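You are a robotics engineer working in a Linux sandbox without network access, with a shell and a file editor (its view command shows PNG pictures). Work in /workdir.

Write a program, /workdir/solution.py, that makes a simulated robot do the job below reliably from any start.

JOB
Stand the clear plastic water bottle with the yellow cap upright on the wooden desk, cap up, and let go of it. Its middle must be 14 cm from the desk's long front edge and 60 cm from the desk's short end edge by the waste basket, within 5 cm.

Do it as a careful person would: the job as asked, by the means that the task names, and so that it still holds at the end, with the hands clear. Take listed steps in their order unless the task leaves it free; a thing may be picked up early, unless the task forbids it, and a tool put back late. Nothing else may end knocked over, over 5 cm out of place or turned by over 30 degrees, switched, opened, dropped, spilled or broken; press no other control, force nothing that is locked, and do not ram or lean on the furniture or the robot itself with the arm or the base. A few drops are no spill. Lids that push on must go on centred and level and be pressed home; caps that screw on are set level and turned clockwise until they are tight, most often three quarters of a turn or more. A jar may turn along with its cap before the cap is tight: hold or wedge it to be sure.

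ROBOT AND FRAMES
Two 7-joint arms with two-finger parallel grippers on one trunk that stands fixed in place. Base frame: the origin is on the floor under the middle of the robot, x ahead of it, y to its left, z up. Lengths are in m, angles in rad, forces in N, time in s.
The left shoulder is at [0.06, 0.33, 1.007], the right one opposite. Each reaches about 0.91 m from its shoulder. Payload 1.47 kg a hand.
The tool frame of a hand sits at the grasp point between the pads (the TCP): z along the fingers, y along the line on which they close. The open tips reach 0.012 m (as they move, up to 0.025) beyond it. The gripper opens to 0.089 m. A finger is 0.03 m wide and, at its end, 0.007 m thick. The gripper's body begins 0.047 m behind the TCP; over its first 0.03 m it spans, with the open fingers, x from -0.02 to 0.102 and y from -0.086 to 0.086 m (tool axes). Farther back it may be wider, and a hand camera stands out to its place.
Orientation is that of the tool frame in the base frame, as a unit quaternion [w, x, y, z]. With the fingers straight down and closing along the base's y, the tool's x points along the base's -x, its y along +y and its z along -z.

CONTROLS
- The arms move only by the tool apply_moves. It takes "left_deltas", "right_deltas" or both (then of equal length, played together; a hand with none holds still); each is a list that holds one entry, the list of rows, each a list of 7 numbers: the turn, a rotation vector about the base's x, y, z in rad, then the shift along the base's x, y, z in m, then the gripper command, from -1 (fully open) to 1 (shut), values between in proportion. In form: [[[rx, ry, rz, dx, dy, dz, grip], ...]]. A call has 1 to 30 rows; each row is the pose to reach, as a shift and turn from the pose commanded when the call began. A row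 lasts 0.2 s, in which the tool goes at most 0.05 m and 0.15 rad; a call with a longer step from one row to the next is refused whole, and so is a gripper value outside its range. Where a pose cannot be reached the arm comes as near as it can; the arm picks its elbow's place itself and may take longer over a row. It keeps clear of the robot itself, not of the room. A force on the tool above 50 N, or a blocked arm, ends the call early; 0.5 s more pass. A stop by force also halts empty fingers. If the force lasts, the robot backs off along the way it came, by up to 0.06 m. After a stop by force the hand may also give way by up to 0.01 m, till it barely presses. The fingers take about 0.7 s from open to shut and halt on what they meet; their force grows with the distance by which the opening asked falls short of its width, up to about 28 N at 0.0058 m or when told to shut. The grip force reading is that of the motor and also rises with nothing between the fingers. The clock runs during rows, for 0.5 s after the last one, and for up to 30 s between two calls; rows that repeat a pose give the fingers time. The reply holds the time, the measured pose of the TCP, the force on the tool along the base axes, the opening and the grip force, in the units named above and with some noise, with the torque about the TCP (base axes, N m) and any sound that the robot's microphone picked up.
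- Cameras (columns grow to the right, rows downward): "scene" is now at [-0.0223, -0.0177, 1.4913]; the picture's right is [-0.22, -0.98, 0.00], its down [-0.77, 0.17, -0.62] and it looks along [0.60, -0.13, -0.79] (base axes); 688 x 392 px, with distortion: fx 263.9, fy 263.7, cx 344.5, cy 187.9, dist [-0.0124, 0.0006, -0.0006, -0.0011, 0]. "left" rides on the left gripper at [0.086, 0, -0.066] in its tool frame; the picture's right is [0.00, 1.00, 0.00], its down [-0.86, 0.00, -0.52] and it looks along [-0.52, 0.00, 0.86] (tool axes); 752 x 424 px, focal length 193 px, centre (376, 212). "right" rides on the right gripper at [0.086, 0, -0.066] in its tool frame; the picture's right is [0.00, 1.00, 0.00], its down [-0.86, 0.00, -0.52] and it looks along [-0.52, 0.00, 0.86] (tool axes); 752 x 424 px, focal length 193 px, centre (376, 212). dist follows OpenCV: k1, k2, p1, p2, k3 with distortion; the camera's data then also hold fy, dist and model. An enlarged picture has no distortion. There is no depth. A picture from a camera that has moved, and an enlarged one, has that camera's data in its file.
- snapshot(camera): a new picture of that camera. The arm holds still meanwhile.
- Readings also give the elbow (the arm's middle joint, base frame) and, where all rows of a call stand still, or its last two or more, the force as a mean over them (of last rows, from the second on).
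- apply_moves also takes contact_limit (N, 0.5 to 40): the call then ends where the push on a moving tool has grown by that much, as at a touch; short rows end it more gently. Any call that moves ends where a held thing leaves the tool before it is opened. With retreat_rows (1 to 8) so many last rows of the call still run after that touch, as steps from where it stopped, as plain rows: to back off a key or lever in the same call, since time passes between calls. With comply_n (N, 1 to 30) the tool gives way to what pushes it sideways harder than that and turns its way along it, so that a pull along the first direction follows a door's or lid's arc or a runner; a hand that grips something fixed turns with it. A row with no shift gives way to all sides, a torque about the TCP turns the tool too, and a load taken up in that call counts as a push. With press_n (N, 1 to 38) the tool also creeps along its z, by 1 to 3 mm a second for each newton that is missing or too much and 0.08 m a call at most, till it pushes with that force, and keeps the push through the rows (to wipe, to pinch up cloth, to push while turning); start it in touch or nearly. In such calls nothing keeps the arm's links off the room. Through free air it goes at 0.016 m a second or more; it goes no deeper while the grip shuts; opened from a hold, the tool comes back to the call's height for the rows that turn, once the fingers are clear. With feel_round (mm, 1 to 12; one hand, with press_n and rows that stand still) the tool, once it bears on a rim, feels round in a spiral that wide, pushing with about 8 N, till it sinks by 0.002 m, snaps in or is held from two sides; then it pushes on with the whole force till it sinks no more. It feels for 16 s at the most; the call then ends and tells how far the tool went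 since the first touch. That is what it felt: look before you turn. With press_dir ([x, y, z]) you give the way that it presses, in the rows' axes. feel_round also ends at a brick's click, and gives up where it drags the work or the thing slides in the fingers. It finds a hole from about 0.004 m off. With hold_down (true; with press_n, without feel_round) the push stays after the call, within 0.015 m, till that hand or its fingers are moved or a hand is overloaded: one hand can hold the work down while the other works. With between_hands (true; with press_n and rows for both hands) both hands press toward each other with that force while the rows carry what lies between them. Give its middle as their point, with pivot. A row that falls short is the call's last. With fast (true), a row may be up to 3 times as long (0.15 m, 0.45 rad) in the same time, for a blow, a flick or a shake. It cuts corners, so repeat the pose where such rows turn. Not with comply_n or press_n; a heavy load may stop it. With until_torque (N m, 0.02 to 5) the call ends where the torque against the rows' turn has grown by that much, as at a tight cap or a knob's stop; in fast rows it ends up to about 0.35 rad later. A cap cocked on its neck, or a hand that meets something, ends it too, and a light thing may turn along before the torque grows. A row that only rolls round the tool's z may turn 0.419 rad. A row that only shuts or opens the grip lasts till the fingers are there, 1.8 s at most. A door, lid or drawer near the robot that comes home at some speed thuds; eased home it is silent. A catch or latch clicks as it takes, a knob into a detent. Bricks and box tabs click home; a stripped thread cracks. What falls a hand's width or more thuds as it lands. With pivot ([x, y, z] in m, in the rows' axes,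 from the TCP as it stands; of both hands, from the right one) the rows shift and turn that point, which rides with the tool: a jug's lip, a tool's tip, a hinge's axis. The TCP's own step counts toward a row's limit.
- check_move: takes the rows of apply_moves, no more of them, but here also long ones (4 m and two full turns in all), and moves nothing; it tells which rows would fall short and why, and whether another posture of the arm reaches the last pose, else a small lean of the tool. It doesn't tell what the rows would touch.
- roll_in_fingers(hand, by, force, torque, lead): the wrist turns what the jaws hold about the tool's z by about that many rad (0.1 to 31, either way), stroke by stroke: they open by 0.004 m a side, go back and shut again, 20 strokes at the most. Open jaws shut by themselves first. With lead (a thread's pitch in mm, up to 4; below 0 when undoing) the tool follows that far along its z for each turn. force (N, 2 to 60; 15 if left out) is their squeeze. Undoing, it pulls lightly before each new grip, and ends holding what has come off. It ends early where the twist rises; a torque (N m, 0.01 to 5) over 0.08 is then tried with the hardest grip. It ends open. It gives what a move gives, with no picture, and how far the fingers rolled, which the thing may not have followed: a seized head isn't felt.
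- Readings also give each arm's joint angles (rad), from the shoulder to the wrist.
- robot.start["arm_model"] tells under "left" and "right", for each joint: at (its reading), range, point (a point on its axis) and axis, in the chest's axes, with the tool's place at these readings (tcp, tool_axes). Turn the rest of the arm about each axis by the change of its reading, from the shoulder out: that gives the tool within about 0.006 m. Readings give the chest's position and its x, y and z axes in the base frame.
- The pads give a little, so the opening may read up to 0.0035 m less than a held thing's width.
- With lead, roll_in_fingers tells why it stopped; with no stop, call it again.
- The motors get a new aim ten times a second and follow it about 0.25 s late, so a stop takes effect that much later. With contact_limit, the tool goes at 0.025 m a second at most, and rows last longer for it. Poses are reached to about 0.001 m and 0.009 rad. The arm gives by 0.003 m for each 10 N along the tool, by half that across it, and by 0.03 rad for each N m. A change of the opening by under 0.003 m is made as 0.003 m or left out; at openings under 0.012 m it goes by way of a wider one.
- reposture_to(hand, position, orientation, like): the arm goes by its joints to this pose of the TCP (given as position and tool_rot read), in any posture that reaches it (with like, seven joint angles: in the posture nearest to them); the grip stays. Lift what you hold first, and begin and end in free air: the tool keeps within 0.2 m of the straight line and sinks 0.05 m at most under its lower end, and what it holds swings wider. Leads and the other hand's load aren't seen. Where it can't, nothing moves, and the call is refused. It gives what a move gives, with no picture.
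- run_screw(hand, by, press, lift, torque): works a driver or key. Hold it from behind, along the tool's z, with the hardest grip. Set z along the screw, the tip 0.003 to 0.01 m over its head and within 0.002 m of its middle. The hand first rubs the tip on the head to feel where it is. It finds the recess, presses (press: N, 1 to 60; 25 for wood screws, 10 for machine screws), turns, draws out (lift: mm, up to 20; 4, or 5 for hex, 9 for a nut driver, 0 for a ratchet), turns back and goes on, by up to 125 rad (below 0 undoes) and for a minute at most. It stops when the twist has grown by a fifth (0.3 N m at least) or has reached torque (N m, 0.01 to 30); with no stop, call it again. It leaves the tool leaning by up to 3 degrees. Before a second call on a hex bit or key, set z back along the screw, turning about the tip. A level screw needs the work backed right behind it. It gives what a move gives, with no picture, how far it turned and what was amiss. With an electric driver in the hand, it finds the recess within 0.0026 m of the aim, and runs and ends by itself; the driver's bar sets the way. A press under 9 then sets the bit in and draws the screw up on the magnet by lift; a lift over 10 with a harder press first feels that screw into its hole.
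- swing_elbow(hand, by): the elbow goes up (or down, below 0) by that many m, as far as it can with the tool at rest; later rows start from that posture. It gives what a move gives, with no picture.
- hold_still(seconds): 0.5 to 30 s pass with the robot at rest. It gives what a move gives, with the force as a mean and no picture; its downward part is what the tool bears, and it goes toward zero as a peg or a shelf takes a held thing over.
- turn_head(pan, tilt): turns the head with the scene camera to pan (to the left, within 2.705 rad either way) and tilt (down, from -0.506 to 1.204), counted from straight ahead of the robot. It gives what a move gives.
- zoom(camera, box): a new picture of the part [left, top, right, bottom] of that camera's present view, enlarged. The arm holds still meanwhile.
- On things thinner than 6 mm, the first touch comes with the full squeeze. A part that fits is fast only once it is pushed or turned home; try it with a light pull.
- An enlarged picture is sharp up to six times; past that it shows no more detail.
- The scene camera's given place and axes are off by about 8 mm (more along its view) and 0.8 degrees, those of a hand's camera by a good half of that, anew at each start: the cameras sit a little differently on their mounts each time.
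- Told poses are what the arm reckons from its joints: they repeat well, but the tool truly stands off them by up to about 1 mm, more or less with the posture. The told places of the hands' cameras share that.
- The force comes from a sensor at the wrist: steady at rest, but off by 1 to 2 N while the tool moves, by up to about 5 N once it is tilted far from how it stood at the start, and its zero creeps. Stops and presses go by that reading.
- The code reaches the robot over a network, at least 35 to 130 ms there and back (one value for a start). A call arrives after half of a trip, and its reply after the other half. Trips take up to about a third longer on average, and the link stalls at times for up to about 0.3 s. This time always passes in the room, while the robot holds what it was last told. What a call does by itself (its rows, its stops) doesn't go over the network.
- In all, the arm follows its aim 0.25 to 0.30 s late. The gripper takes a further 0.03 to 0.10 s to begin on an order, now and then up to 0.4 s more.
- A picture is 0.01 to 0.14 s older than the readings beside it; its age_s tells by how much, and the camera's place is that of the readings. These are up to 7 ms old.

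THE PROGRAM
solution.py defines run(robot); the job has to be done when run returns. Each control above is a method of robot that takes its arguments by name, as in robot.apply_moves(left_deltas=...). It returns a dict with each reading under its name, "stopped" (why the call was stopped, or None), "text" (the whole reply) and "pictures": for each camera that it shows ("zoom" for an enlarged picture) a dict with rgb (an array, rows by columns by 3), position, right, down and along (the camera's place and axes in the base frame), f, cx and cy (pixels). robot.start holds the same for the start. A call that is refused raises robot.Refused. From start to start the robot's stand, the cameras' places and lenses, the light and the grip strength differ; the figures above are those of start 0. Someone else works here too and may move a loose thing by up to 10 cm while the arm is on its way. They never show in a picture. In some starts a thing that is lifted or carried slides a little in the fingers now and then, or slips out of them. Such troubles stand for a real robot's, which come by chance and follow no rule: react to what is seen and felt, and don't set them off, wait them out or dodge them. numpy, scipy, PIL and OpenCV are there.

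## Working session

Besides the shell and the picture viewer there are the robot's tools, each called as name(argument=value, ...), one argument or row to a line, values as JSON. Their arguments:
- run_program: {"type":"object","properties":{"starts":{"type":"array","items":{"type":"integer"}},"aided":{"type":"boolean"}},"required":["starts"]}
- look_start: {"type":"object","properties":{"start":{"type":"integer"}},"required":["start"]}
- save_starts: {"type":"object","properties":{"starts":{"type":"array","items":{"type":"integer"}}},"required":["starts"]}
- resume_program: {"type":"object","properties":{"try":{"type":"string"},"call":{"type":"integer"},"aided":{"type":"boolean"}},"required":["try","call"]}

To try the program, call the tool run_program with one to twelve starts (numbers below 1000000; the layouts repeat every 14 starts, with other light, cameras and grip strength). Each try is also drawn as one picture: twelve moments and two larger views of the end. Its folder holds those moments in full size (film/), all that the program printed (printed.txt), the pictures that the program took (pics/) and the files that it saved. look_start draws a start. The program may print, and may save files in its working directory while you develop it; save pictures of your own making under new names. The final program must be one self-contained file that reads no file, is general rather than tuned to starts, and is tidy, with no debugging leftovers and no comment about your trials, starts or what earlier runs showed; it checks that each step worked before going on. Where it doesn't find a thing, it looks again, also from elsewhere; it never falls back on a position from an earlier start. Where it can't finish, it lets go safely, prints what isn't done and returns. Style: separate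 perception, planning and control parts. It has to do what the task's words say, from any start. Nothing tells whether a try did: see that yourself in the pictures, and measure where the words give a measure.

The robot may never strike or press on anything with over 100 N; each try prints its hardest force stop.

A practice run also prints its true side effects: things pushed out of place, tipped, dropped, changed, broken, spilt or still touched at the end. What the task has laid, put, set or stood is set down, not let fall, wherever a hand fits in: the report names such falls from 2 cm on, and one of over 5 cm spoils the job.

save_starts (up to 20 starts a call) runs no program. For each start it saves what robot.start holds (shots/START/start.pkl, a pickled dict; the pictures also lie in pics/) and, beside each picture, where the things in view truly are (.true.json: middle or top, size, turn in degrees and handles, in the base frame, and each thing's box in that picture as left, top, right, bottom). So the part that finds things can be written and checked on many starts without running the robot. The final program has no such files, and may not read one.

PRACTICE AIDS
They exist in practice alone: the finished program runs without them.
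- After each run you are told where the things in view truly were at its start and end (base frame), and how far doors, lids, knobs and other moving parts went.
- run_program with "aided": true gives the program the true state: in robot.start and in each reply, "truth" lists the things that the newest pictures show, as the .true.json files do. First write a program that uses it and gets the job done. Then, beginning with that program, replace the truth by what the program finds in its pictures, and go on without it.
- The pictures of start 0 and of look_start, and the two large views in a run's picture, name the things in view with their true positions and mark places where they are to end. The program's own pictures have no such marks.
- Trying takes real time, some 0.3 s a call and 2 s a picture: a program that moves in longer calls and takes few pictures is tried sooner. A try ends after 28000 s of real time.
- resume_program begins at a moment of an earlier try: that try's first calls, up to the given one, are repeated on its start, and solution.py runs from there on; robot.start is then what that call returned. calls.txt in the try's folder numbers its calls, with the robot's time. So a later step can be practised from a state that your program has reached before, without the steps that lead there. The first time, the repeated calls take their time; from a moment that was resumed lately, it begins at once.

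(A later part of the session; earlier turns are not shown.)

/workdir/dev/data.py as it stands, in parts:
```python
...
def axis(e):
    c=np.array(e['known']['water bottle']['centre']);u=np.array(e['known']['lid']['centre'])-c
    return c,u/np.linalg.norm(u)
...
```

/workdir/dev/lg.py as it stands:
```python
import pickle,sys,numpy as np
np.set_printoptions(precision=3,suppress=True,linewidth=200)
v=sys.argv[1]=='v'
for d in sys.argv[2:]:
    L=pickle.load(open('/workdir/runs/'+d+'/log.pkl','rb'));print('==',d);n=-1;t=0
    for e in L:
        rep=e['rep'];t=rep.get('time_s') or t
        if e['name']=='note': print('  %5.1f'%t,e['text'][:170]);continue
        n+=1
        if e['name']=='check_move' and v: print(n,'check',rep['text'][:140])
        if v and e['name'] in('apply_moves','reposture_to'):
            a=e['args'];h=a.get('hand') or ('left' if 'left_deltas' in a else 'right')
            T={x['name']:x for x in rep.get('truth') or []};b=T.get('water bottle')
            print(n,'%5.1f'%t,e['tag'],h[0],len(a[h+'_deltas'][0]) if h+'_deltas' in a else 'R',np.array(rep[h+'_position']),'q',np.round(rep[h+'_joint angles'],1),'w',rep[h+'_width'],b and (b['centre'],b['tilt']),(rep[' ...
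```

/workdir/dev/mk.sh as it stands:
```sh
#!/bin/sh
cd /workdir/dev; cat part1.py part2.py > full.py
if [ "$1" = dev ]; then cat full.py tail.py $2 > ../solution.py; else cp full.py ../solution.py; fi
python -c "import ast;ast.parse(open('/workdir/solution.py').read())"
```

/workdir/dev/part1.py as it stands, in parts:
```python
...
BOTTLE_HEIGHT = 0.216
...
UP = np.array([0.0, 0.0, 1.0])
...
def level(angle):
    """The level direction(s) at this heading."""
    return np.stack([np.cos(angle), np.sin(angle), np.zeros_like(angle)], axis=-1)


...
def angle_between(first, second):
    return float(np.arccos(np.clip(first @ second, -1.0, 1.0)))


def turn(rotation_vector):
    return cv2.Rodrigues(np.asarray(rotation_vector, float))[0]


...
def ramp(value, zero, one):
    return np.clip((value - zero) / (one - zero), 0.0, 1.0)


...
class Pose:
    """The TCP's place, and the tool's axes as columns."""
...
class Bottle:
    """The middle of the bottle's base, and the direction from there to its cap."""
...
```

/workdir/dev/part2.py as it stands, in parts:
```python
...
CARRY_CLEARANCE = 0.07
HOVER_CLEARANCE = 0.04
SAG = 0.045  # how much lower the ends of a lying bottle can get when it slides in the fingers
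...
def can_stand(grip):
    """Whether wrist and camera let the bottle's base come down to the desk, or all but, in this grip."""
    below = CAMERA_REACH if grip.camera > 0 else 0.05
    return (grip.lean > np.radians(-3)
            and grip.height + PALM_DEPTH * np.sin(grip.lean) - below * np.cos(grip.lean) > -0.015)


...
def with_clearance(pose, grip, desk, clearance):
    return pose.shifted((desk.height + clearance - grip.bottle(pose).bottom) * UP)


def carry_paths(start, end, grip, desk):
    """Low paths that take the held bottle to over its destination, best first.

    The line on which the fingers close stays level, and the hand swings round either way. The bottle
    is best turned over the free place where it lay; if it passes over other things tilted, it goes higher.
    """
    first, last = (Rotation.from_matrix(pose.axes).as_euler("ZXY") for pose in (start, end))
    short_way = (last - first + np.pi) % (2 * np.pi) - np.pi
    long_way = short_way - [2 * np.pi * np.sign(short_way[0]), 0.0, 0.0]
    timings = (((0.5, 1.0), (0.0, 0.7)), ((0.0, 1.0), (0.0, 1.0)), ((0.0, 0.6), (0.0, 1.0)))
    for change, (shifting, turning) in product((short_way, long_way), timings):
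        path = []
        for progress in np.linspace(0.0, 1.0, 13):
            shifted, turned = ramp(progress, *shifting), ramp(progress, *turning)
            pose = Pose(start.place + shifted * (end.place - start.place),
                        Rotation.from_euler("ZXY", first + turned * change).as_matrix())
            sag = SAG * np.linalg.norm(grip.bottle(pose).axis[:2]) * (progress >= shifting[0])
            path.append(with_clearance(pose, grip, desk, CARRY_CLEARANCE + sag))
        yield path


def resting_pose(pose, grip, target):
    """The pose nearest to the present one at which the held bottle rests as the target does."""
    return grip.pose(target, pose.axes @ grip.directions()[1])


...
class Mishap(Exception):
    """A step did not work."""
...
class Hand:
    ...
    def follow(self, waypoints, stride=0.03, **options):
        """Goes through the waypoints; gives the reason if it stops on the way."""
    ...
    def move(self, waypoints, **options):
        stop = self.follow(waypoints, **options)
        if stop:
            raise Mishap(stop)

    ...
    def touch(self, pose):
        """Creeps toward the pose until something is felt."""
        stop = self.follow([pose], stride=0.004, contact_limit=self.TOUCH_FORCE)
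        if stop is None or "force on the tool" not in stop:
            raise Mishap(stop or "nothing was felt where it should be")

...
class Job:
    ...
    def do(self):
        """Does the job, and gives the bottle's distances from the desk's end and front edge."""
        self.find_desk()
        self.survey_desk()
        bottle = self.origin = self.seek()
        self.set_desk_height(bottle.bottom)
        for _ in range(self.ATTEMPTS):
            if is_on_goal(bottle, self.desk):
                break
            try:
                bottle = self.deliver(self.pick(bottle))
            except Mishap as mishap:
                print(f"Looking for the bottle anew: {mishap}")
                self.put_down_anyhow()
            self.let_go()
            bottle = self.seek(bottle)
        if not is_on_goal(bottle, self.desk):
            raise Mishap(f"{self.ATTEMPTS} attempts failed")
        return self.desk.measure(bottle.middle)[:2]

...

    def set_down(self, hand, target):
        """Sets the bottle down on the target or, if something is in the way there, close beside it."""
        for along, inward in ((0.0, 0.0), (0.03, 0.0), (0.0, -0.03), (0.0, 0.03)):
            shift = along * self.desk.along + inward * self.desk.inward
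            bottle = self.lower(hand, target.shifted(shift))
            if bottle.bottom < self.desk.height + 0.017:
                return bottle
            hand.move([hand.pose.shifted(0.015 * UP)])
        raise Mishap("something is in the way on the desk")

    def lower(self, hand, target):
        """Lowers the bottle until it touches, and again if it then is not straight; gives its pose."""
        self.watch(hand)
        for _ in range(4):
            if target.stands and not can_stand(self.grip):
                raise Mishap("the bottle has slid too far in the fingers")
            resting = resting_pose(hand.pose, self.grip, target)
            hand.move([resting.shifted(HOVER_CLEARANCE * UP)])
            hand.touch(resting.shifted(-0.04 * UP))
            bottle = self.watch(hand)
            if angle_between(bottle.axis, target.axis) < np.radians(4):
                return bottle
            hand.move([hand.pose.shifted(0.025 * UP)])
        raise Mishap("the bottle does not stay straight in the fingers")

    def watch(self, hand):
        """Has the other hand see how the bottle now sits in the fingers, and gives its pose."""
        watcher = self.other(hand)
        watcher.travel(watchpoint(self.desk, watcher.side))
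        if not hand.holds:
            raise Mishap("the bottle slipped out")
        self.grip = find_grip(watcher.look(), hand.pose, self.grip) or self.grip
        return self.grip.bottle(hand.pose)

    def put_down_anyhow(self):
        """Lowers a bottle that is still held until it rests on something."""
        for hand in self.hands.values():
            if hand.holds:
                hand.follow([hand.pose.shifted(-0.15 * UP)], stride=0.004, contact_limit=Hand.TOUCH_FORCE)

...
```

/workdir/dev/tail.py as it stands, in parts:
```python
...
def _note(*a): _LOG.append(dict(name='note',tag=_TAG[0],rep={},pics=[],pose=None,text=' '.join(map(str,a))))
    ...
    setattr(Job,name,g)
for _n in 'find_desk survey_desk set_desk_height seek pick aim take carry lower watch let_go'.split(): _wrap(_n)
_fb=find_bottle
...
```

```bash
cd /workdir/dev; python - <<'EOF'
def rep(s,a,b):
    assert s.count(a)==1,(s.count(a),a);return s.replace(a,b)
s=open('part2.py').read()
a=s.index('def carry_paths');b=s.index('def resting_pose')
s=s[:a]+'''def carry_paths(start, end, grip, desk):
    """Low paths that take the held bottle to over its destination, best first.

    A lying bottle is lifted a little toward its slim neck, away from what its foot may be next to.
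    The line on which the fingers close stays level, and the hand swings round either way. The bottle
    is best turned over the free place where it lay; to pass over other things tilted, it goes higher.
    """
    lifted = start.place + 0.04 * grip.bottle(start).axis
    first, last = (Rotation.from_matrix(pose.axes).as_euler("ZXY") for pose in (start, end))
    short_way = (last - first + np.pi) % (2 * np.pi) - np.pi
    long_way = short_way - [2 * np.pi * np.sign(short_way[0]), 0.0, 0.0]
    timings = (((0.5, 1.0), (0.0, 0.7)), ((0.0, 1.0), (0.0, 1.0)), ((0.0, 0.6), (0.0, 1.0)))
    for change, (shifting, turning) in product((short_way, long_way), timings):
        path = []
        for progress in np.linspace(0.0, 1.0, 13):
            shifted, turned = ramp(progress, *shifting), ramp(progress, *turning)
            pose = Pose(lifted + shifted * (end.place - lifted),
                        Rotation.from_euler("ZXY", first + turned * change).as_matrix())
            sag = SAG * np.linalg.norm(grip.bottle(pose).axis[:2]) * (progress >= shifting[0])
            path.append(with_clearance(pose, grip, desk, CARRY_CLEARANCE + sag))
        yield path


'''+s[b:]
a=s.index('    def set_down(');b=s.index('    def watch(')
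s=s[:a]+'''    def set_down(self, hand, target):
        """Sets the bottle down on the target or, if something is in the way there, close beside it."""
        if not target.stands:
            self.put_down()
            return target
        for along, inward in ((0.0, 0.0), (0.03, 0.0), (0.0, -0.03), (0.0, 0.03)):
            bottle = self.stand_up(hand, target.shifted(along * self.desk.along + inward * self.desk.inward))
            if bottle.bottom < self.desk.height + 0.017:
                return bottle
            hand.move([hand.pose.shifted(0.015 * UP)])
        raise Mishap("something is in the way on the desk")

    def stand_up(self, hand, target):
        """Lowers the bottle until it touches, and again if it then is not upright; gives its pose."""
        self.watch(hand)
        for _ in range(4):
            if not can_stand(self.grip):
                raise Mishap("the bottle has slid too far in the fingers")
            resting = resting_pose(hand.pose, self.grip, target)
            hand.move([resting.shifted(HOVER_CLEARANCE * UP)])
            hand.touch(resting.shifted(-0.04 * UP))
            bottle = self.watch(hand)
            if angle_between(bottle.axis, UP) < np.radians(4):
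                return bottle
            hand.move([hand.pose.shifted(0.025 * UP)])
        raise Mishap("the bottle does not stay upright in the fingers")

'''+s[b:]
s=s.replace('put_down_anyhow','put_down')
s=rep(s,'hand.follow([hand.pose.shifted(-0.15 * UP)]','hand.follow([hand.pose.shifted(-0.16 * UP)]')
open('part2.py','w').write(s)
s=open('tail.py').read()
s=rep(s,'carry lower watch','carry stand_up watch')
open('tail.py','w').write(s)
EOF
./mk.sh dev
```

```text
(no output)
```

run_program(
  starts=[41,42,43,44,45,46,47,48,49,50,51,52],
  aided=true,
)

```text
start 41: the program ran to its end; ended at 52 s after 29 calls; force stops 0; side effects: none; picture: runs/013_start41/film.png
truly, at the start (base frame, m): water bottle middle [0.681, 0.156, 0.782], turned -180.0 degrees; side desk front top [0.69, -0.08, 0.75], turned -90.0 degrees; lid middle [0.681, 0.259, 0.782], turned -180.0 degrees; screen cleaning pad middle [0.69, 0.023, 0.764], turned 0.0 degrees
truly, at the end (base frame, m): water bottle middle [0.695, -0.109, 0.856], turned 111.0 degrees; side desk front top [0.69, -0.08, 0.75], turned -90.0 degrees; lid middle [0.695, -0.109, 0.96], turned 111.0 degrees; screen cleaning pad middle [0.69, 0.023, 0.764], turned 0.0 degrees; percussion shaker middle [0.865, -0.065, 0.805], turned -90.0 degrees; cassette middle [0.855, 0.04, 0.755], turned -96.0 degrees; touch stylus middle [0.84, -0.201, 0.754], turned -85.0 degrees
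truly, parts that move: tape stop key slides from 0 (shut) to 4 (open) mm: -0 at the start, -0 to -0 on the way, -0 at the end; tape play key slides from 0 (shut) to 4 (open) mm: -0 at the start, -0 to -0 on the way, -0 at the end; tape rewind key slides from 0 (shut) to 4 (open) mm: -0 at the start, -0 to -0 on the way, -0 at the end; cassette lid turns from 0 (shut) to 100 (open) degrees: -0 at the start, -0 to -0 on the way, -0 at the end; top grey drawer unit drawer slides from 0 (shut) to 455 (open) mm: 0 at the start, 0 to 0 on the way, 0 at the end
Done: the bottle stands 0.144 m from the front edge and 0.595 m from the end.

start 42: the program ran to its end; ended at 54 s after 29 calls; force stops 0; side effects: none; picture: runs/013_start42/film.png
truly, at the start (base frame, m): water bottle middle [0.631, 0.106, 0.782], turned -180.0 degrees; side desk front top [0.64, -0.13, 0.75], turned -90.0 degrees; screen cleaning pad middle [0.64, -0.027, 0.764], turned 0.0 degrees; lid middle [0.631, 0.209, 0.782], turned -180.0 degrees
truly, at the end (base frame, m): water bottle middle [0.639, -0.149, 0.856], turned 106.0 degrees; side desk front top [0.64, -0.13, 0.75], turned -90.0 degrees; lid middle [0.639, -0.149, 0.96], turned 106.0 degrees; screen cleaning pad middle [0.64, -0.027, 0.764], turned 0.0 degrees; percussion shaker middle [0.815, -0.115, 0.805], turned -90.0 degrees; cassette middle [0.805, -0.01, 0.755], turned -96.0 degrees; touch stylus middle [0.79, -0.251, 0.754], turned -85.0 degrees
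truly, parts that move: tape stop key slides from 0 (shut) to 4 (open) mm: -0 at the start, -0 to -0 on the way, -0 at the end; tape play key slides from 0 (shut) to 4 (open) mm: -0 at the start, -0 to -0 on the way, -0 at the end; tape rewind key slides from 0 (shut) to 4 (open) mm: -0 at the start, -0 to -0 on the way, -0 at the end; cassette lid turns from 0 (shut) to 100 (open) degrees: -0 at the start, -0 to -0 on the way, -0 at the end; top grey drawer unit drawer slides from 0 (shut) to 455 (open) mm: 0 at the start, 0 to 0 on the way, 0 at the end
Done: the bottle stands 0.144 m from the front edge and 0.594 m from the end.

start 43: the program ran to its end; ended at 49 s after 29 calls; force stops 0; side effects: none; picture: runs/013_start43/film.png
truly, at the start (base frame, m): water bottle middle [0.681, 0.106, 0.782], turned -180.0 degrees; side desk front top [0.69, -0.13, 0.75], turned -90.0 degrees; lid middle [0.681, 0.209, 0.782], turned -180.0 degrees; screen cleaning pad middle [0.69, -0.027, 0.764], turned 0.0 degrees; mug middle [0.875, 0.27, 0.797], turned 50.0 degrees; cassette middle [0.87, 0.12, 0.755], turned -86.0 degrees; cassette middle [0.855, -0.01, 0.755], turned -96.0 degrees; tape rewind key middle [0.972, 0.164, 0.795], slid to -0.0 (shut 0.0, open 0.004); tape play key middle [0.972, 0.12, 0.795], slid to -0.0 (shut 0.0, open 0.004); tape stop key middle [0.972, 0.076, 0.795], slid to -0.0 (shut 0.0, open 0.004); percussion shaker middle [0.865, -0.115, 0.805], turned -90.0 degrees; rechargeable battery middle [0.95, 0.0, 0.761], turned 0.0 degrees; rechargeable battery middle [0.95, -0.032, 0.761], turned 0.0 degrees; battery tray middle [0.95, -0.03, 0.758], turned -90.0 degrees; sponge middle [1.01, 0.27, 0.766]; cassette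 lid middle [1.041, 0.12, 0.803], turned to -0.0 degrees (shut 0.0, open 100.0)
truly, at the end (base frame, m): water bottle middle [0.687, -0.147, 0.856], turned 108.0 degrees; side desk front top [0.69, -0.13, 0.75], turned -90.0 degrees; lid middle [0.687, -0.147, 0.96], turned 108.0 degrees; screen cleaning pad middle [0.69, -0.027, 0.764], turned 0.0 degrees; percussion shaker middle [0.865, -0.115, 0.805], turned -90.0 degrees; cassette middle [0.855, -0.01, 0.755], turned -96.0 degrees; touch stylus middle [0.84, -0.251, 0.754], turned -85.0 degrees
truly, parts that move: tape rewind key slides from 0 (shut) to 4 (open) mm: -0 at the start, -0 to -0 on the way, -0 at the end; tape play key slides from 0 (shut) to 4 (open) mm: -0 at the start, -0 to -0 on the way, -0 at the end; tape stop key slides from 0 (shut) to 4 (open) mm: -0 at the start, -0 to -0 on the way, -0 at the end; cassette lid turns from 0 (shut) to 100 (open) degrees: -0 at the start, -0 to -0 on the way, -0 at the end; top grey drawer unit drawer slides from 0 (shut) to 455 (open) mm: 0 at the start, 0 to 0 on the way, 0 at the end
Done: the bottle stands 0.146 m from the front edge and 0.591 m from the end.

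start 44: the program ran to its end; ended at 50 s after 29 calls; force stops 0; side effects: none; picture: runs/013_start44/film.png
truly, at the start (base frame, m): water bottle middle [0.681, 0.156, 0.782], turned -180.0 degrees; side desk front top [0.69, -0.08, 0.75], turned -90.0 degrees; lid middle [0.681, 0.259, 0.782], turned -180.0 degrees; screen cleaning pad middle [0.69, 0.023, 0.764], turned 0.0 degrees
truly, at the end (base frame, m): water bottle middle [0.688, -0.098, 0.856], turned 111.0 degrees; side desk front top [0.69, -0.08, 0.75], turned -90.0 degrees; lid middle [0.688, -0.098, 0.96], turned 111.0 degrees; screen cleaning pad middle [0.69, 0.023, 0.764], turned 0.0 degrees; percussion shaker middle [0.865, -0.065, 0.805], turned -90.0 degrees; cassette middle [0.855, 0.04, 0.755], turned -96.0 degrees; touch stylus middle [0.84, -0.201, 0.754], turned -85.0 degrees
truly, parts that move: tape stop key slides from 0 (shut) to 4 (open) mm: -0 at the start, -0 to -0 on the way, -0 at the end; tape play key slides from 0 (shut) to 4 (open) mm: -0 at the start, -0 to -0 on the way, -0 at the end; tape rewind key slides from 0 (shut) to 4 (open) mm: -0 at the start, -0 to -0 on the way, -0 at the end; cassette lid turns from 0 (shut) to 100 (open) degrees: -0 at the start, -0 to -0 on the way, -0 at the end; top grey drawer unit drawer slides from 0 (shut) to 455 (open) mm: 0 at the start, 0 to 0 on the way, 0 at the end
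Done: the bottle stands 0.144 m from the front edge and 0.594 m from the end.

start 45: the program ran to its end; ended at 54 s after 29 calls; force stops 0; side effects: none; picture: runs/013_start45/film.png
truly, at the start (base frame, m): water bottle middle [0.631, 0.106, 0.782], turned -180.0 degrees; side desk front top [0.64, -0.13, 0.75], turned -90.0 degrees; lid middle [0.631, 0.209, 0.782], turned -180.0 degrees; screen cleaning pad middle [0.64, -0.027, 0.764], turned 0.0 degrees
truly, at the end (base frame, m): water bottle middle [0.65, -0.152, 0.856], turned 106.0 degrees; side desk front top [0.64, -0.13, 0.75], turned -90.0 degrees; lid middle [0.65, -0.152, 0.96], turned 106.0 degrees; screen cleaning pad middle [0.64, -0.027, 0.764], turned 0.0 degrees; percussion shaker middle [0.815, -0.115, 0.805], turned -90.0 degrees; cassette middle [0.805, -0.01, 0.755], turned -96.0 degrees; touch stylus middle [0.79, -0.251, 0.754], turned -85.0 degrees
truly, parts that move: tape stop key slides from 0 (shut) to 4 (open) mm: -0 at the start, -0 to -0 on the way, -0 at the end; tape play key slides from 0 (shut) to 4 (open) mm: -0 at the start, -0 to -0 on the way, -0 at the end; tape rewind key slides from 0 (shut) to 4 (open) mm: -0 at the start, -0 to -0 on the way, -0 at the end; cassette lid turns from 0 (shut) to 100 (open) degrees: -0 at the start, -0 to -0 on the way, -0 at the end; top grey drawer unit drawer slides from 0 (shut) to 455 (open) mm: 0 at the start, 0 to 0 on the way, 0 at the end
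Done: the bottle stands 0.144 m from the front edge and 0.593 m from the end.

start 46: the program ran to its end; ended at 51 s after 29 calls; force stops 0; side effects: none; picture: runs/013_start46/film.png
truly, at the start (base frame, m): water bottle middle [0.681, 0.106, 0.782], turned -180.0 degrees; side desk front top [0.69, -0.13, 0.75], turned -90.0 degrees; lid middle [0.681, 0.209, 0.782], turned -180.0 degrees; screen cleaning pad middle [0.69, -0.027, 0.764], turned 0.0 degrees
truly, at the end (base frame, m): water bottle middle [0.693, -0.144, 0.856], turned 108.0 degrees; side desk front top [0.69, -0.13, 0.75], turned -90.0 degrees; lid middle [0.693, -0.144, 0.96], turned 108.0 degrees; screen cleaning pad middle [0.69, -0.027, 0.764], turned 0.0 degrees; percussion shaker middle [0.865, -0.115, 0.805], turned -90.0 degrees; cassette middle [0.855, -0.01, 0.755], turned -96.0 degrees; touch stylus middle [0.84, -0.251, 0.754], turned -85.0 degrees
truly, parts that move: tape stop key slides from 0 (shut) to 4 (open) mm: -0 at the start, -0 to -0 on the way, -0 at the end; tape play key slides from 0 (shut) to 4 (open) mm: -0 at the start, -0 to -0 on the way, -0 at the end; tape rewind key slides from 0 (shut) to 4 (open) mm: -0 at the start, -0 to -0 on the way, -0 at the end; cassette lid turns from 0 (shut) to 100 (open) degrees: -0 at the start, -0 to -0 on the way, -0 at the end; top grey drawer unit drawer slides from 0 (shut) to 455 (open) mm: 0 at the start, 0 to 0 on the way, 0 at the end
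Done: the bottle stands 0.140 m from the front edge and 0.597 m from the end.

start 47: the program ran to its end; ended at 53 s after 29 calls; force stops 0; side effects: none; picture: runs/013_start47/film.png
truly, at the start (base frame, m): water bottle middle [0.681, 0.156, 0.782], turned -180.0 degrees; side desk front top [0.69, -0.08, 0.75], turned -90.0 degrees; lid middle [0.681, 0.259, 0.782], turned -180.0 degrees; screen cleaning pad middle [0.69, 0.023, 0.764], turned 0.0 degrees
truly, at the end (base frame, m): water bottle middle [0.689, -0.098, 0.856], turned 110.0 degrees; side desk front top [0.69, -0.08, 0.75], turned -90.0 degrees; lid middle [0.689, -0.098, 0.96], turned 110.0 degrees; screen cleaning pad middle [0.69, 0.023, 0.764], turned 0.0 degrees; percussion shaker middle [0.865, -0.065, 0.805], turned -90.0 degrees; cassette middle [0.855, 0.04, 0.755], turned -96.0 degrees; touch stylus middle [0.84, -0.201, 0.754], turned -85.0 degrees
truly, parts that move: tape stop key slides from 0 (shut) to 4 (open) mm: -0 at the start, -0 to -0 on the way, -0 at the end; tape play key slides from 0 (shut) to 4 (open) mm: -0 at the start, -0 to -0 on the way, -0 at the end; tape rewind key slides from 0 (shut) to 4 (open) mm: -0 at the start, -0 to -0 on the way, -0 at the end; cassette lid turns from 0 (shut) to 100 (open) degrees: -0 at the start, -0 to -0 on the way, -0 at the end; top grey drawer unit drawer slides from 0 (shut) to 455 (open) mm: 0 at the start, 0 to 0 on the way, 0 at the end
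Done: the bottle stands 0.149 m from the front edge and 0.589 m from the end.

start 48: the program ran to its end; ended at 100 s after 63 calls; force stops 0; side effects: none; picture: runs/013_start48/film.png
truly, at the start (base frame, m): water bottle middle [0.631, 0.106, 0.782], turned -180.0 degrees; side desk front top [0.64, -0.13, 0.75], turned -90.0 degrees; lid middle [0.631, 0.209, 0.782], turned -180.0 degrees; screen cleaning pad middle [0.64, -0.027, 0.764], turned 0.0 degrees; touch stylus middle [0.79, -0.251, 0.754], turned -85.0 degrees; percussion shaker middle [0.815, -0.115, 0.805], turned -90.0 degrees
truly, at the end (base frame, m): water bottle middle [0.64, -0.145, 0.856], turned 106.0 degrees; side desk front top [0.64, -0.13, 0.75], turned -90.0 degrees; lid middle [0.64, -0.145, 0.96], turned 106.0 degrees; screen cleaning pad middle [0.64, -0.027, 0.764], turned 0.0 degrees; percussion shaker middle [0.815, -0.115, 0.805], turned -90.0 degrees; cassette middle [0.805, -0.01, 0.755], turned -96.0 degrees; touch stylus middle [0.79, -0.251, 0.754], turned -85.0 degrees
truly, parts that move: tape stop key slides from 0 (shut) to 4 (open) mm: -0 at the start, -0 to -0 on the way, -0 at the end; tape play key slides from 0 (shut) to 4 (open) mm: -0 at the start, -0 to -0 on the way, -0 at the end; tape rewind key slides from 0 (shut) to 4 (open) mm: -0 at the start, -0 to -0 on the way, -0 at the end; cassette lid turns from 0 (shut) to 100 (open) degrees: -0 at the start, -0 to -0 on the way, -0 at the end; top grey drawer unit drawer slides from 0 (shut) to 455 (open) mm: 0 at the start, 0 to 0 on the way, 0 at the end
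Looking for the bottle anew: stopped in row 5 (left hand): the held thing left the tool; the commanded pose is now the measured one
Looking for the bottle anew: stopped in row 5 (left hand): the held thing left the tool; the commanded pose is now the measured one
Done: the bottle stands 0.143 m from the front edge and 0.595 m from the end.

start 49: the program ran to its end; ended at 50 s after 29 calls; force stops 0; side effects: none; picture: runs/013_start49/film.png
truly, at the start (base frame, m): water bottle middle [0.681, 0.106, 0.782], turned -180.0 degrees; side desk front top [0.69, -0.13, 0.75], turned -90.0 degrees; lid middle [0.681, 0.209, 0.782], turned -180.0 degrees; screen cleaning pad middle [0.69, -0.027, 0.764], turned 0.0 degrees; touch stylus middle [0.84, -0.251, 0.754], turned -85.0 degrees; percussion shaker middle [0.865, -0.115, 0.805], turned -90.0 degrees
truly, at the end (base frame, m): water bottle middle [0.697, -0.146, 0.856], turned 108.0 degrees; side desk front top [0.69, -0.13, 0.75], turned -90.0 degrees; lid middle [0.697, -0.146, 0.96], turned 108.0 degrees; screen cleaning pad middle [0.69, -0.027, 0.764], turned 0.0 degrees; percussion shaker middle [0.865, -0.115, 0.805], turned -90.0 degrees; cassette middle [0.855, -0.01, 0.755], turned -96.0 degrees; touch stylus middle [0.84, -0.251, 0.754], turned -85.0 degrees
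truly, parts that move: tape stop key slides from 0 (shut) to 4 (open) mm: -0 at the start, -0 to -0 on the way, -0 at the end; tape play key slides from 0 (shut) to 4 (open) mm: -0 at the start, -0 to -0 on the way, -0 at the end; tape rewind key slides from 0 (shut) to 4 (open) mm: -0 at the start, -0 to -0 on the way, -0 at the end; cassette lid turns from 0 (shut) to 100 (open) degrees: -0 at the start, -0 to -0 on the way, -0 at the end; top grey drawer unit drawer slides from 0 (shut) to 455 (open) mm: 0 at the start, 0 to 0 on the way, 0 at the end
Done: the bottle stands 0.138 m from the front edge and 0.599 m from the end.

start 50: the program ran to its end; ended at 54 s after 29 calls; force stops 0; side effects: none; picture: runs/013_start50/film.png
truly, at the start (base frame, m): water bottle middle [0.681, 0.156, 0.782], turned -180.0 degrees; side desk front top [0.69, -0.08, 0.75], turned -90.0 degrees; screen cleaning pad middle [0.69, 0.023, 0.764], turned 0.0 degrees; touch stylus middle [0.84, -0.201, 0.754], turned -85.0 degrees; percussion shaker middle [0.865, -0.065, 0.805], turned -90.0 degrees; lid middle [0.681, 0.259, 0.782], turned -180.0 degrees; cassette middle [0.855, 0.04, 0.755], turned -96.0 degrees
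truly, at the end (base frame, m): water bottle middle [0.696, -0.099, 0.856], turned 111.0 degrees; side desk front top [0.69, -0.08, 0.75], turned -90.0 degrees; lid middle [0.696, -0.099, 0.96], turned 111.0 degrees; screen cleaning pad middle [0.69, 0.023, 0.764], turned 0.0 degrees; percussion shaker middle [0.865, -0.065, 0.805], turned -90.0 degrees; cassette middle [0.855, 0.04, 0.755], turned -96.0 degrees; touch stylus middle [0.84, -0.201, 0.754], turned -85.0 degrees
truly, parts that move: tape stop key slides from 0 (shut) to 4 (open) mm: -0 at the start, -0 to -0 on the way, -0 at the end; tape play key slides from 0 (shut) to 4 (open) mm: -0 at the start, -0 to -0 on the way, -0 at the end; tape rewind key slides from 0 (shut) to 4 (open) mm: -0 at the start, -0 to -0 on the way, -0 at the end; cassette lid turns from 0 (shut) to 100 (open) degrees: -0 at the start, -0 to -0 on the way, -0 at the end; top grey drawer unit drawer slides from 0 (shut) to 455 (open) mm: 0 at the start, 0 to 0 on the way, 0 at the end
Done: the bottle stands 0.143 m from the front edge and 0.595 m from the end.

start 51: the program ran to its end; ended at 54 s after 29 calls; force stops 0; side effects: none; picture: runs/013_start51/film.png
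truly, at the start (base frame, m): water bottle middle [0.631, 0.106, 0.782], turned -180.0 degrees; side desk front top [0.64, -0.13, 0.75], turned -90.0 degrees; lid middle [0.631, 0.209, 0.782], turned -180.0 degrees; screen cleaning pad middle [0.64, -0.027, 0.764], turned 0.0 degrees; mug middle [0.825, 0.27, 0.797], turned 50.0 degrees; cassette middle [0.82, 0.12, 0.755], turned -86.0 degrees; percussion shaker middle [0.815, -0.115, 0.805], turned -90.0 degrees
truly, at the end (base frame, m): water bottle middle [0.637, -0.145, 0.856], turned 106.0 degrees; side desk front top [0.64, -0.13, 0.75], turned -90.0 degrees; lid middle [0.637, -0.145, 0.96], turned 106.0 degrees; screen cleaning pad middle [0.64, -0.027, 0.764], turned 0.0 degrees; percussion shaker middle [0.815, -0.115, 0.805], turned -90.0 degrees; cassette middle [0.805, -0.01, 0.755], turned -96.0 degrees; touch stylus middle [0.79, -0.251, 0.754], turned -85.0 degrees
truly, parts that move: tape stop key slides from 0 (shut) to 4 (open) mm: -0 at the start, -0 to -0 on the way, -0 at the end; tape play key slides from 0 (shut) to 4 (open) mm: -0 at the start, -0 to -0 on the way, -0 at the end; tape rewind key slides from 0 (shut) to 4 (open) mm: -0 at the start, -0 to -0 on the way, -0 at the end; cassette lid turns from 0 (shut) to 100 (open) degrees: -0 at the start, -0 to -0 on the way, -0 at the end; top grey drawer unit drawer slides from 0 (shut) to 455 (open) mm: 0 at the start, 0 to 0 on the way, 0 at the end
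Done: the bottle stands 0.143 m from the front edge and 0.593 m from the end.

start 52: the program ran to its end; ended at 53 s after 29 calls; force stops 0; side effects: none; picture: runs/013_start52/film.png
truly, at the start (base frame, m): water bottle middle [0.681, 0.106, 0.782], turned -180.0 degrees; side desk front top [0.69, -0.13, 0.75], turned -90.0 degrees; screen cleaning pad middle [0.69, -0.026, 0.764], turned 0.0 degrees; lid middle [0.681, 0.209, 0.782], turned -180.0 degrees; touch stylus middle [0.84, -0.25, 0.754], turned -85.0 degrees; percussion shaker middle [0.865, -0.115, 0.805], turned -90.0 degrees
truly, at the end (base frame, m): water bottle middle [0.683, -0.141, 0.856], turned 108.0 degrees; side desk front top [0.69, -0.13, 0.75], turned -90.0 degrees; lid middle [0.683, -0.141, 0.96], turned 108.0 degrees; screen cleaning pad middle [0.69, -0.026, 0.764], turned 0.0 degrees; percussion shaker middle [0.865, -0.115, 0.805], turned -90.0 degrees; cassette middle [0.855, -0.01, 0.755], turned -96.0 degrees; touch stylus middle [0.84, -0.25, 0.754], turned -85.0 degrees
truly, parts that move: tape stop key slides from 0 (shut) to 4 (open) mm: -0 at the start, -0 to -0 on the way, -0 at the end; tape play key slides from 0 (shut) to 4 (open) mm: -0 at the start, -0 to -0 on the way, -0 at the end; tape rewind key slides from 0 (shut) to 4 (open) mm: -0 at the start, -0 to -0 on the way, -0 at the end; cassette lid turns from 0 (shut) to 100 (open) degrees: -0 at the start, -0 to -0 on the way, -0 at the end; top grey drawer unit drawer slides from 0 (shut) to 455 (open) mm: 0 at the start, 0 to 0 on the way, 0 at the end
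Done: the bottle stands 0.136 m from the front edge and 0.601 m from the end.
```

```bash
cd /workdir/dev; cat > scen_move.py <<'EOF'

# ---- DEV scenario: the believed pose is displaced once, as if the bottle had been moved ----
_run2=run;_S={}
def _displace(name):
    f=getattr(Job,name)
    def g(self,*a):
        b=f(self,*a)
        if _S['where']==name:
            _S['where']=None;r=_S['rng'];d=r.uniform(.03,.1)*level(r.uniform(-.3,np.pi+.3));ax=turn(r.uniform(-.3,.3)*UP)@b.axis
            _note('DISPLACE',name,d);return Bottle(b.middle+d-BOTTLE_HEIGHT/2*ax,ax)
        return b
    setattr(Job,name,g)
_displace('seek');_displace('aim')
def run(robot):
    _S['rng']=np.random.default_rng(int(robot.start['pictures']['scene']['rgb'].sum())//1000);_S['where']=['seek','aim'][_S['rng'].integers(2)]
    _run2(robot)
EOF
./mk.sh dev scen_move.py
```

```text
(no output)
```

run_program(
  starts=[53,54,55,56,57,58],
  aided=true,
)

```text
start 53: the program ran to its end; ended at 81 s after 47 calls; force stops 0; side effects: none; picture: runs/014_start53/film.png
truly, at the start (base frame, m): water bottle middle [0.681, 0.156, 0.782], turned -180.0 degrees; side desk front top [0.69, -0.08, 0.75], turned -90.0 degrees; lid middle [0.681, 0.259, 0.782], turned -180.0 degrees; screen cleaning pad middle [0.69, 0.023, 0.764], turned 0.0 degrees
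truly, at the end (base frame, m): water bottle middle [0.693, -0.104, 0.856], turned -40.0 degrees; side desk front top [0.69, -0.08, 0.75], turned -90.0 degrees; lid middle [0.693, -0.104, 0.96], turned -40.0 degrees; screen cleaning pad middle [0.69, 0.023, 0.764], turned 0.0 degrees; percussion shaker middle [0.865, -0.065, 0.805], turned -90.0 degrees; touch stylus middle [0.84, -0.201, 0.754], turned -85.0 degrees; cassette middle [0.855, 0.04, 0.755], turned -96.0 degrees
truly, parts that move: tape stop key slides from 0 (shut) to 4 (open) mm: -0 at the start, -0 to -0 on the way, -0 at the end; tape play key slides from 0 (shut) to 4 (open) mm: -0 at the start, -0 to -0 on the way, -0 at the end; tape rewind key slides from 0 (shut) to 4 (open) mm: -0 at the start, -0 to -0 on the way, -0 at the end; cassette lid turns from 0 (shut) to 100 (open) degrees: -0 at the start, -0 to -0 on the way, -0 at the end; top grey drawer unit drawer slides from 0 (shut) to 455 (open) mm: 0 at the start, 0 to 0 on the way, 0 at the end
Looking for the bottle anew: stopped in row 6 (left hand): the held thing left the tool; the commanded pose is now the measured one
Done: the bottle stands 0.142 m from the front edge and 0.594 m from the end.

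start 54: the program ran to its end; ended at 109 s after 63 calls; force stops 0; side effects: none; picture: runs/014_start54/film.png
truly, at the start (base frame, m): water bottle middle [0.681, 0.106, 0.782], turned -180.0 degrees; side desk front top [0.69, -0.13, 0.75], turned -90.0 degrees; lid middle [0.681, 0.209, 0.782], turned -180.0 degrees; screen cleaning pad middle [0.69, -0.027, 0.764], turned 0.0 degrees
truly, at the end (base frame, m): water bottle middle [0.692, -0.142, 0.856], turned 108.0 degrees; side desk front top [0.69, -0.13, 0.75], turned -90.0 degrees; lid middle [0.692, -0.142, 0.96], turned 108.0 degrees; screen cleaning pad middle [0.69, -0.027, 0.764], turned 0.0 degrees; percussion shaker middle [0.865, -0.115, 0.805], turned -90.0 degrees; cassette middle [0.855, -0.01, 0.755], turned -96.0 degrees; touch stylus middle [0.84, -0.251, 0.754], turned -85.0 degrees
truly, parts that move: tape stop key slides from 0 (shut) to 4 (open) mm: -0 at the start, -0 to -0 on the way, -0 at the end; tape play key slides from 0 (shut) to 4 (open) mm: -0 at the start, -0 to -0 on the way, -0 at the end; tape rewind key slides from 0 (shut) to 4 (open) mm: -0 at the start, -0 to -0 on the way, -0 at the end; cassette lid turns from 0 (shut) to 100 (open) degrees: -0 at the start, -0 to -0 on the way, -0 at the end; top grey drawer unit drawer slides from 0 (shut) to 455 (open) mm: 0 at the start, 0 to 0 on the way, 0 at the end
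Looking for the bottle anew: stopped in row 6 (left hand): the held thing left the tool; the commanded pose is now the measured one
Looking for the bottle anew: stopped in row 5 (left hand): the held thing left the tool; the commanded pose is now the measured one
Done: the bottle stands 0.143 m from the front edge and 0.594 m from the end.

start 55: the program ran to its end; ended at 52 s after 29 calls; force stops 0; side effects: none; picture: runs/014_start55/film.png
truly, at the start (base frame, m): water bottle middle [0.681, 0.156, 0.782], turned -180.0 degrees; side desk front top [0.69, -0.08, 0.75], turned -90.0 degrees; lid middle [0.681, 0.259, 0.782], turned -180.0 degrees; screen cleaning pad middle [0.69, 0.023, 0.764], turned 0.0 degrees
truly, at the end (base frame, m): water bottle middle [0.696, -0.087, 0.856], turned 112.0 degrees; side desk front top [0.69, -0.08, 0.75], turned -90.0 degrees; lid middle [0.696, -0.087, 0.96], turned 112.0 degrees; screen cleaning pad middle [0.69, 0.023, 0.764], turned 0.0 degrees; percussion shaker middle [0.865, -0.065, 0.805], turned -90.0 degrees; cassette middle [0.855, 0.04, 0.755], turned -96.0 degrees; touch stylus middle [0.84, -0.201, 0.754], turned -85.0 degrees
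truly, parts that move: tape stop key slides from 0 (shut) to 4 (open) mm: -0 at the start, -0 to -0 on the way, -0 at the end; tape play key slides from 0 (shut) to 4 (open) mm: -0 at the start, -0 to -0 on the way, -0 at the end; tape rewind key slides from 0 (shut) to 4 (open) mm: -0 at the start, -0 to -0 on the way, -0 at the end; cassette lid turns from 0 (shut) to 100 (open) degrees: -0 at the start, -0 to -0 on the way, -0 at the end; top grey drawer unit drawer slides from 0 (shut) to 455 (open) mm: 0 at the start, 0 to 0 on the way, 0 at the end
Done: the bottle stands 0.140 m from the front edge and 0.595 m from the end.

start 56: the program ran to its end; ended at 81 s after 46 calls; force stops 0; side effects: none; picture: runs/014_start56/film.png
truly, at the start (base frame, m): water bottle middle [0.631, 0.106, 0.782], turned -180.0 degrees; side desk front top [0.64, -0.13, 0.75], turned -90.0 degrees; lid middle [0.631, 0.209, 0.782], turned -180.0 degrees; screen cleaning pad middle [0.64, -0.027, 0.764], turned 0.0 degrees; mug middle [0.825, 0.27, 0.797], turned 50.0 degrees; cassette middle [0.82, 0.12, 0.755], turned -86.0 degrees; cassette middle [0.805, -0.01, 0.755], turned -96.0 degrees; tape rewind key middle [0.922, 0.164, 0.795], slid to -0.0 (shut 0.0, open 0.004); tape play key middle [0.922, 0.12, 0.795], slid to -0.0 (shut 0.0, open 0.004); percussion shaker middle [0.815, -0.115, 0.805], turned -90.0 degrees; tape stop key middle [0.922, 0.076, 0.795], slid to -0.0 (shut 0.0, open 0.004)
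truly, at the end (base frame, m): water bottle middle [0.635, -0.139, 0.856], turned 105.0 degrees; side desk front top [0.64, -0.13, 0.75], turned -90.0 degrees; lid middle [0.635, -0.139, 0.96], turned 105.0 degrees; screen cleaning pad middle [0.64, -0.027, 0.764], turned 0.0 degrees; percussion shaker middle [0.815, -0.115, 0.805], turned -90.0 degrees; cassette middle [0.805, -0.01, 0.755], turned -96.0 degrees; touch stylus middle [0.79, -0.251, 0.754], turned -85.0 degrees
truly, parts that move: tape rewind key slides from 0 (shut) to 4 (open) mm: -0 at the start, -0 to -0 on the way, -0 at the end; tape play key slides from 0 (shut) to 4 (open) mm: -0 at the start, -0 to -0 on the way, -0 at the end; tape stop key slides from 0 (shut) to 4 (open) mm: -0 at the start, -0 to -0 on the way, -0 at the end; cassette lid turns from 0 (shut) to 100 (open) degrees: -0 at the start, -0 to -0 on the way, -0 at the end; top grey drawer unit drawer slides from 0 (shut) to 455 (open) mm: 0 at the start, 0 to 0 on the way, 0 at the end
Looking for the bottle anew: stopped in row 5 (left hand): the held thing left the tool; the commanded pose is now the measured one
Done: the bottle stands 0.135 m from the front edge and 0.602 m from the end.

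start 57: the program ran to its end; ended at 54 s after 29 calls; force stops 0; side effects: none; picture: runs/014_start57/film.png
truly, at the start (base frame, m): water bottle middle [0.681, 0.106, 0.782], turned -180.0 degrees; side desk front top [0.69, -0.13, 0.75], turned -90.0 degrees; lid middle [0.681, 0.209, 0.782], turned -180.0 degrees; screen cleaning pad middle [0.69, -0.027, 0.764], turned 0.0 degrees; mug middle [0.875, 0.27, 0.797], turned 50.0 degrees; cassette middle [0.87, 0.12, 0.755], turned -86.0 degrees; cassette middle [0.855, -0.01, 0.755], turned -96.0 degrees
truly, at the end (base frame, m): water bottle middle [0.689, -0.133, 0.856], turned 109.0 degrees; side desk front top [0.69, -0.13, 0.75], turned -90.0 degrees; lid middle [0.689, -0.133, 0.96], turned 109.0 degrees; screen cleaning pad middle [0.69, -0.027, 0.764], turned 0.0 degrees; percussion shaker middle [0.865, -0.115, 0.805], turned -90.0 degrees; cassette middle [0.855, -0.01, 0.755], turned -96.0 degrees; touch stylus middle [0.84, -0.251, 0.754], turned -85.0 degrees
truly, parts that move: tape stop key slides from 0 (shut) to 4 (open) mm: -0 at the start, -0 to -0 on the way, -0 at the end; tape play key slides from 0 (shut) to 4 (open) mm: -0 at the start, -0 to -0 on the way, -0 at the end; tape rewind key slides from 0 (shut) to 4 (open) mm: -0 at the start, -0 to -0 on the way, -0 at the end; cassette lid turns from 0 (shut) to 100 (open) degrees: -0 at the start, -0 to -0 on the way, -0 at the end; top grey drawer unit drawer slides from 0 (shut) to 455 (open) mm: 0 at the start, 0 to 0 on the way, 0 at the end
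Done: the bottle stands 0.144 m from the front edge and 0.592 m from the end.

start 58: the program ran to its end; ended at 67 s after 36 calls; force stops 0; side effects: none; picture: runs/014_start58/film.png
truly, at the start (base frame, m): water bottle middle [0.681, 0.156, 0.782], turned -180.0 degrees; side desk front top [0.69, -0.08, 0.75], turned -90.0 degrees; screen cleaning pad middle [0.69, 0.023, 0.764], turned 0.0 degrees; lid middle [0.681, 0.259, 0.782], turned -180.0 degrees
truly, at the end (base frame, m): water bottle middle [0.692, -0.107, 0.856], turned 111.0 degrees; side desk front top [0.69, -0.08, 0.75], turned -90.0 degrees; lid middle [0.692, -0.107, 0.96], turned 111.0 degrees; screen cleaning pad middle [0.69, 0.023, 0.764], turned 0.0 degrees; percussion shaker middle [0.865, -0.065, 0.805], turned -90.0 degrees; cassette middle [0.855, 0.04, 0.755], turned -96.0 degrees; touch stylus middle [0.84, -0.201, 0.754], turned -85.0 degrees
truly, parts that move: tape stop key slides from 0 (shut) to 4 (open) mm: -0 at the start, -0 to -0 on the way, -0 at the end; tape play key slides from 0 (shut) to 4 (open) mm: -0 at the start, -0 to -0 on the way, -0 at the end; tape rewind key slides from 0 (shut) to 4 (open) mm: -0 at the start, -0 to -0 on the way, -0 at the end; cassette lid turns from 0 (shut) to 100 (open) degrees: -0 at the start, -0 to -0 on the way, -0 at the end; top grey drawer unit drawer slides from 0 (shut) to 455 (open) mm: 0 at the start, 0 to 0 on the way, 0 at the end; second bay spring contact slides from 0 (shut) to 3 (open) mm: -0 at the start, -0 to -0 on the way, -0 at the end
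Done: the bottle stands 0.142 m from the front edge and 0.601 m from the end.
```

```bash
cd /workdir/dev; for s in 53 54 55 56 57 58; do python lg.py n 014_start$s | sed -n '/DISPLACE/,/take [lr]/p' | grep -v "set_desk" | cut -c1-130; done
```

```text
   11.7 DISPLACE seek [0.051 0.07  0.   ]
   18.2   find 0.80 ([-2, -2, 3], 1)
   21.4   find 3.49 ([-1, -2, 3], 0)
   21.4 aim [0.681 0.156 0.785] [0.006 1.    0.   ] err ([-1, -2, 3], 0)
   31.0   hem 0.70
   32.8 take left 30 1 [-0.264  0.043  1.   ] err ([0, -2, 1], 1)
    9.6 DISPLACE seek [-0.028  0.016  0.   ]
   15.5   find 0.82 ([-2, 2, 14], 0)
   19.3   find 3.33 ([-1, 1, 13], 1)
   19.3 aim [0.68  0.109 0.795] [-0.012  1.     0.   ] err ([-1, 1, 13], 1)
   30.6   hem 0.87
   32.4 take left 30 1 [0. 0. 1.] err ([1, 3, -3], 1)
    9.7 DISPLACE seek [-0.029  0.033  0.   ]
   15.8   find 0.74 ([5, 1, 12], 1)
   18.6   find 3.28 ([5, 0, 10], 1)
   18.6 aim [0.686 0.158 0.792] [0.009 1.    0.   ] err ([5, 0, 10], 1)
   28.7   hem 0.85
   30.5 take left 30 1 [0. 0. 1.] err ([0, 1, -3], 1)
    9.6 DISPLACE seek [0.031 0.015 0.   ]
   16.0   find 0.84 ([-5, 1, 13], 1)
   19.7   find 3.24 ([-3, -1, 11], 0)
   19.7 aim [0.628 0.107 0.793] [-0.007  1.     0.   ] err ([-3, -1, 11], 0)
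   30.2   hem 0.89
   31.9 take left 30 1 [0. 0. 1.] err ([-1, 0, -2], 1)
   11.5 DISPLACE seek [0.042 0.053 0.   ]
   18.0   find 0.82 ([-5, 6, -8], 1)
   21.0   find 3.14 ([-3, 6, -9], 1)
   21.0 aim [0.678 0.113 0.773] [0.009 1.    0.   ] err ([-3, 6, -9], 1)
   30.4   hem 0.74
   32.2 take left 30 1 [0. 0. 1.] err ([1, 7, -3], 1)
   21.4 DISPLACE aim [-0.036  0.02   0.   ]
   28.6   hem 0.12
   30.9   find 0.83 ([-1, -3, 3], 1)
   34.1   find 3.22 ([-3, -3, 1], 1)
   34.1 aim [0.679 0.153 0.782] [-0.009  1.     0.   ] err ([-3, -3, 1], 1)
   45.3 take left 30 1 [0. 0. 1.] err ([0, -2, -1], 1)
```

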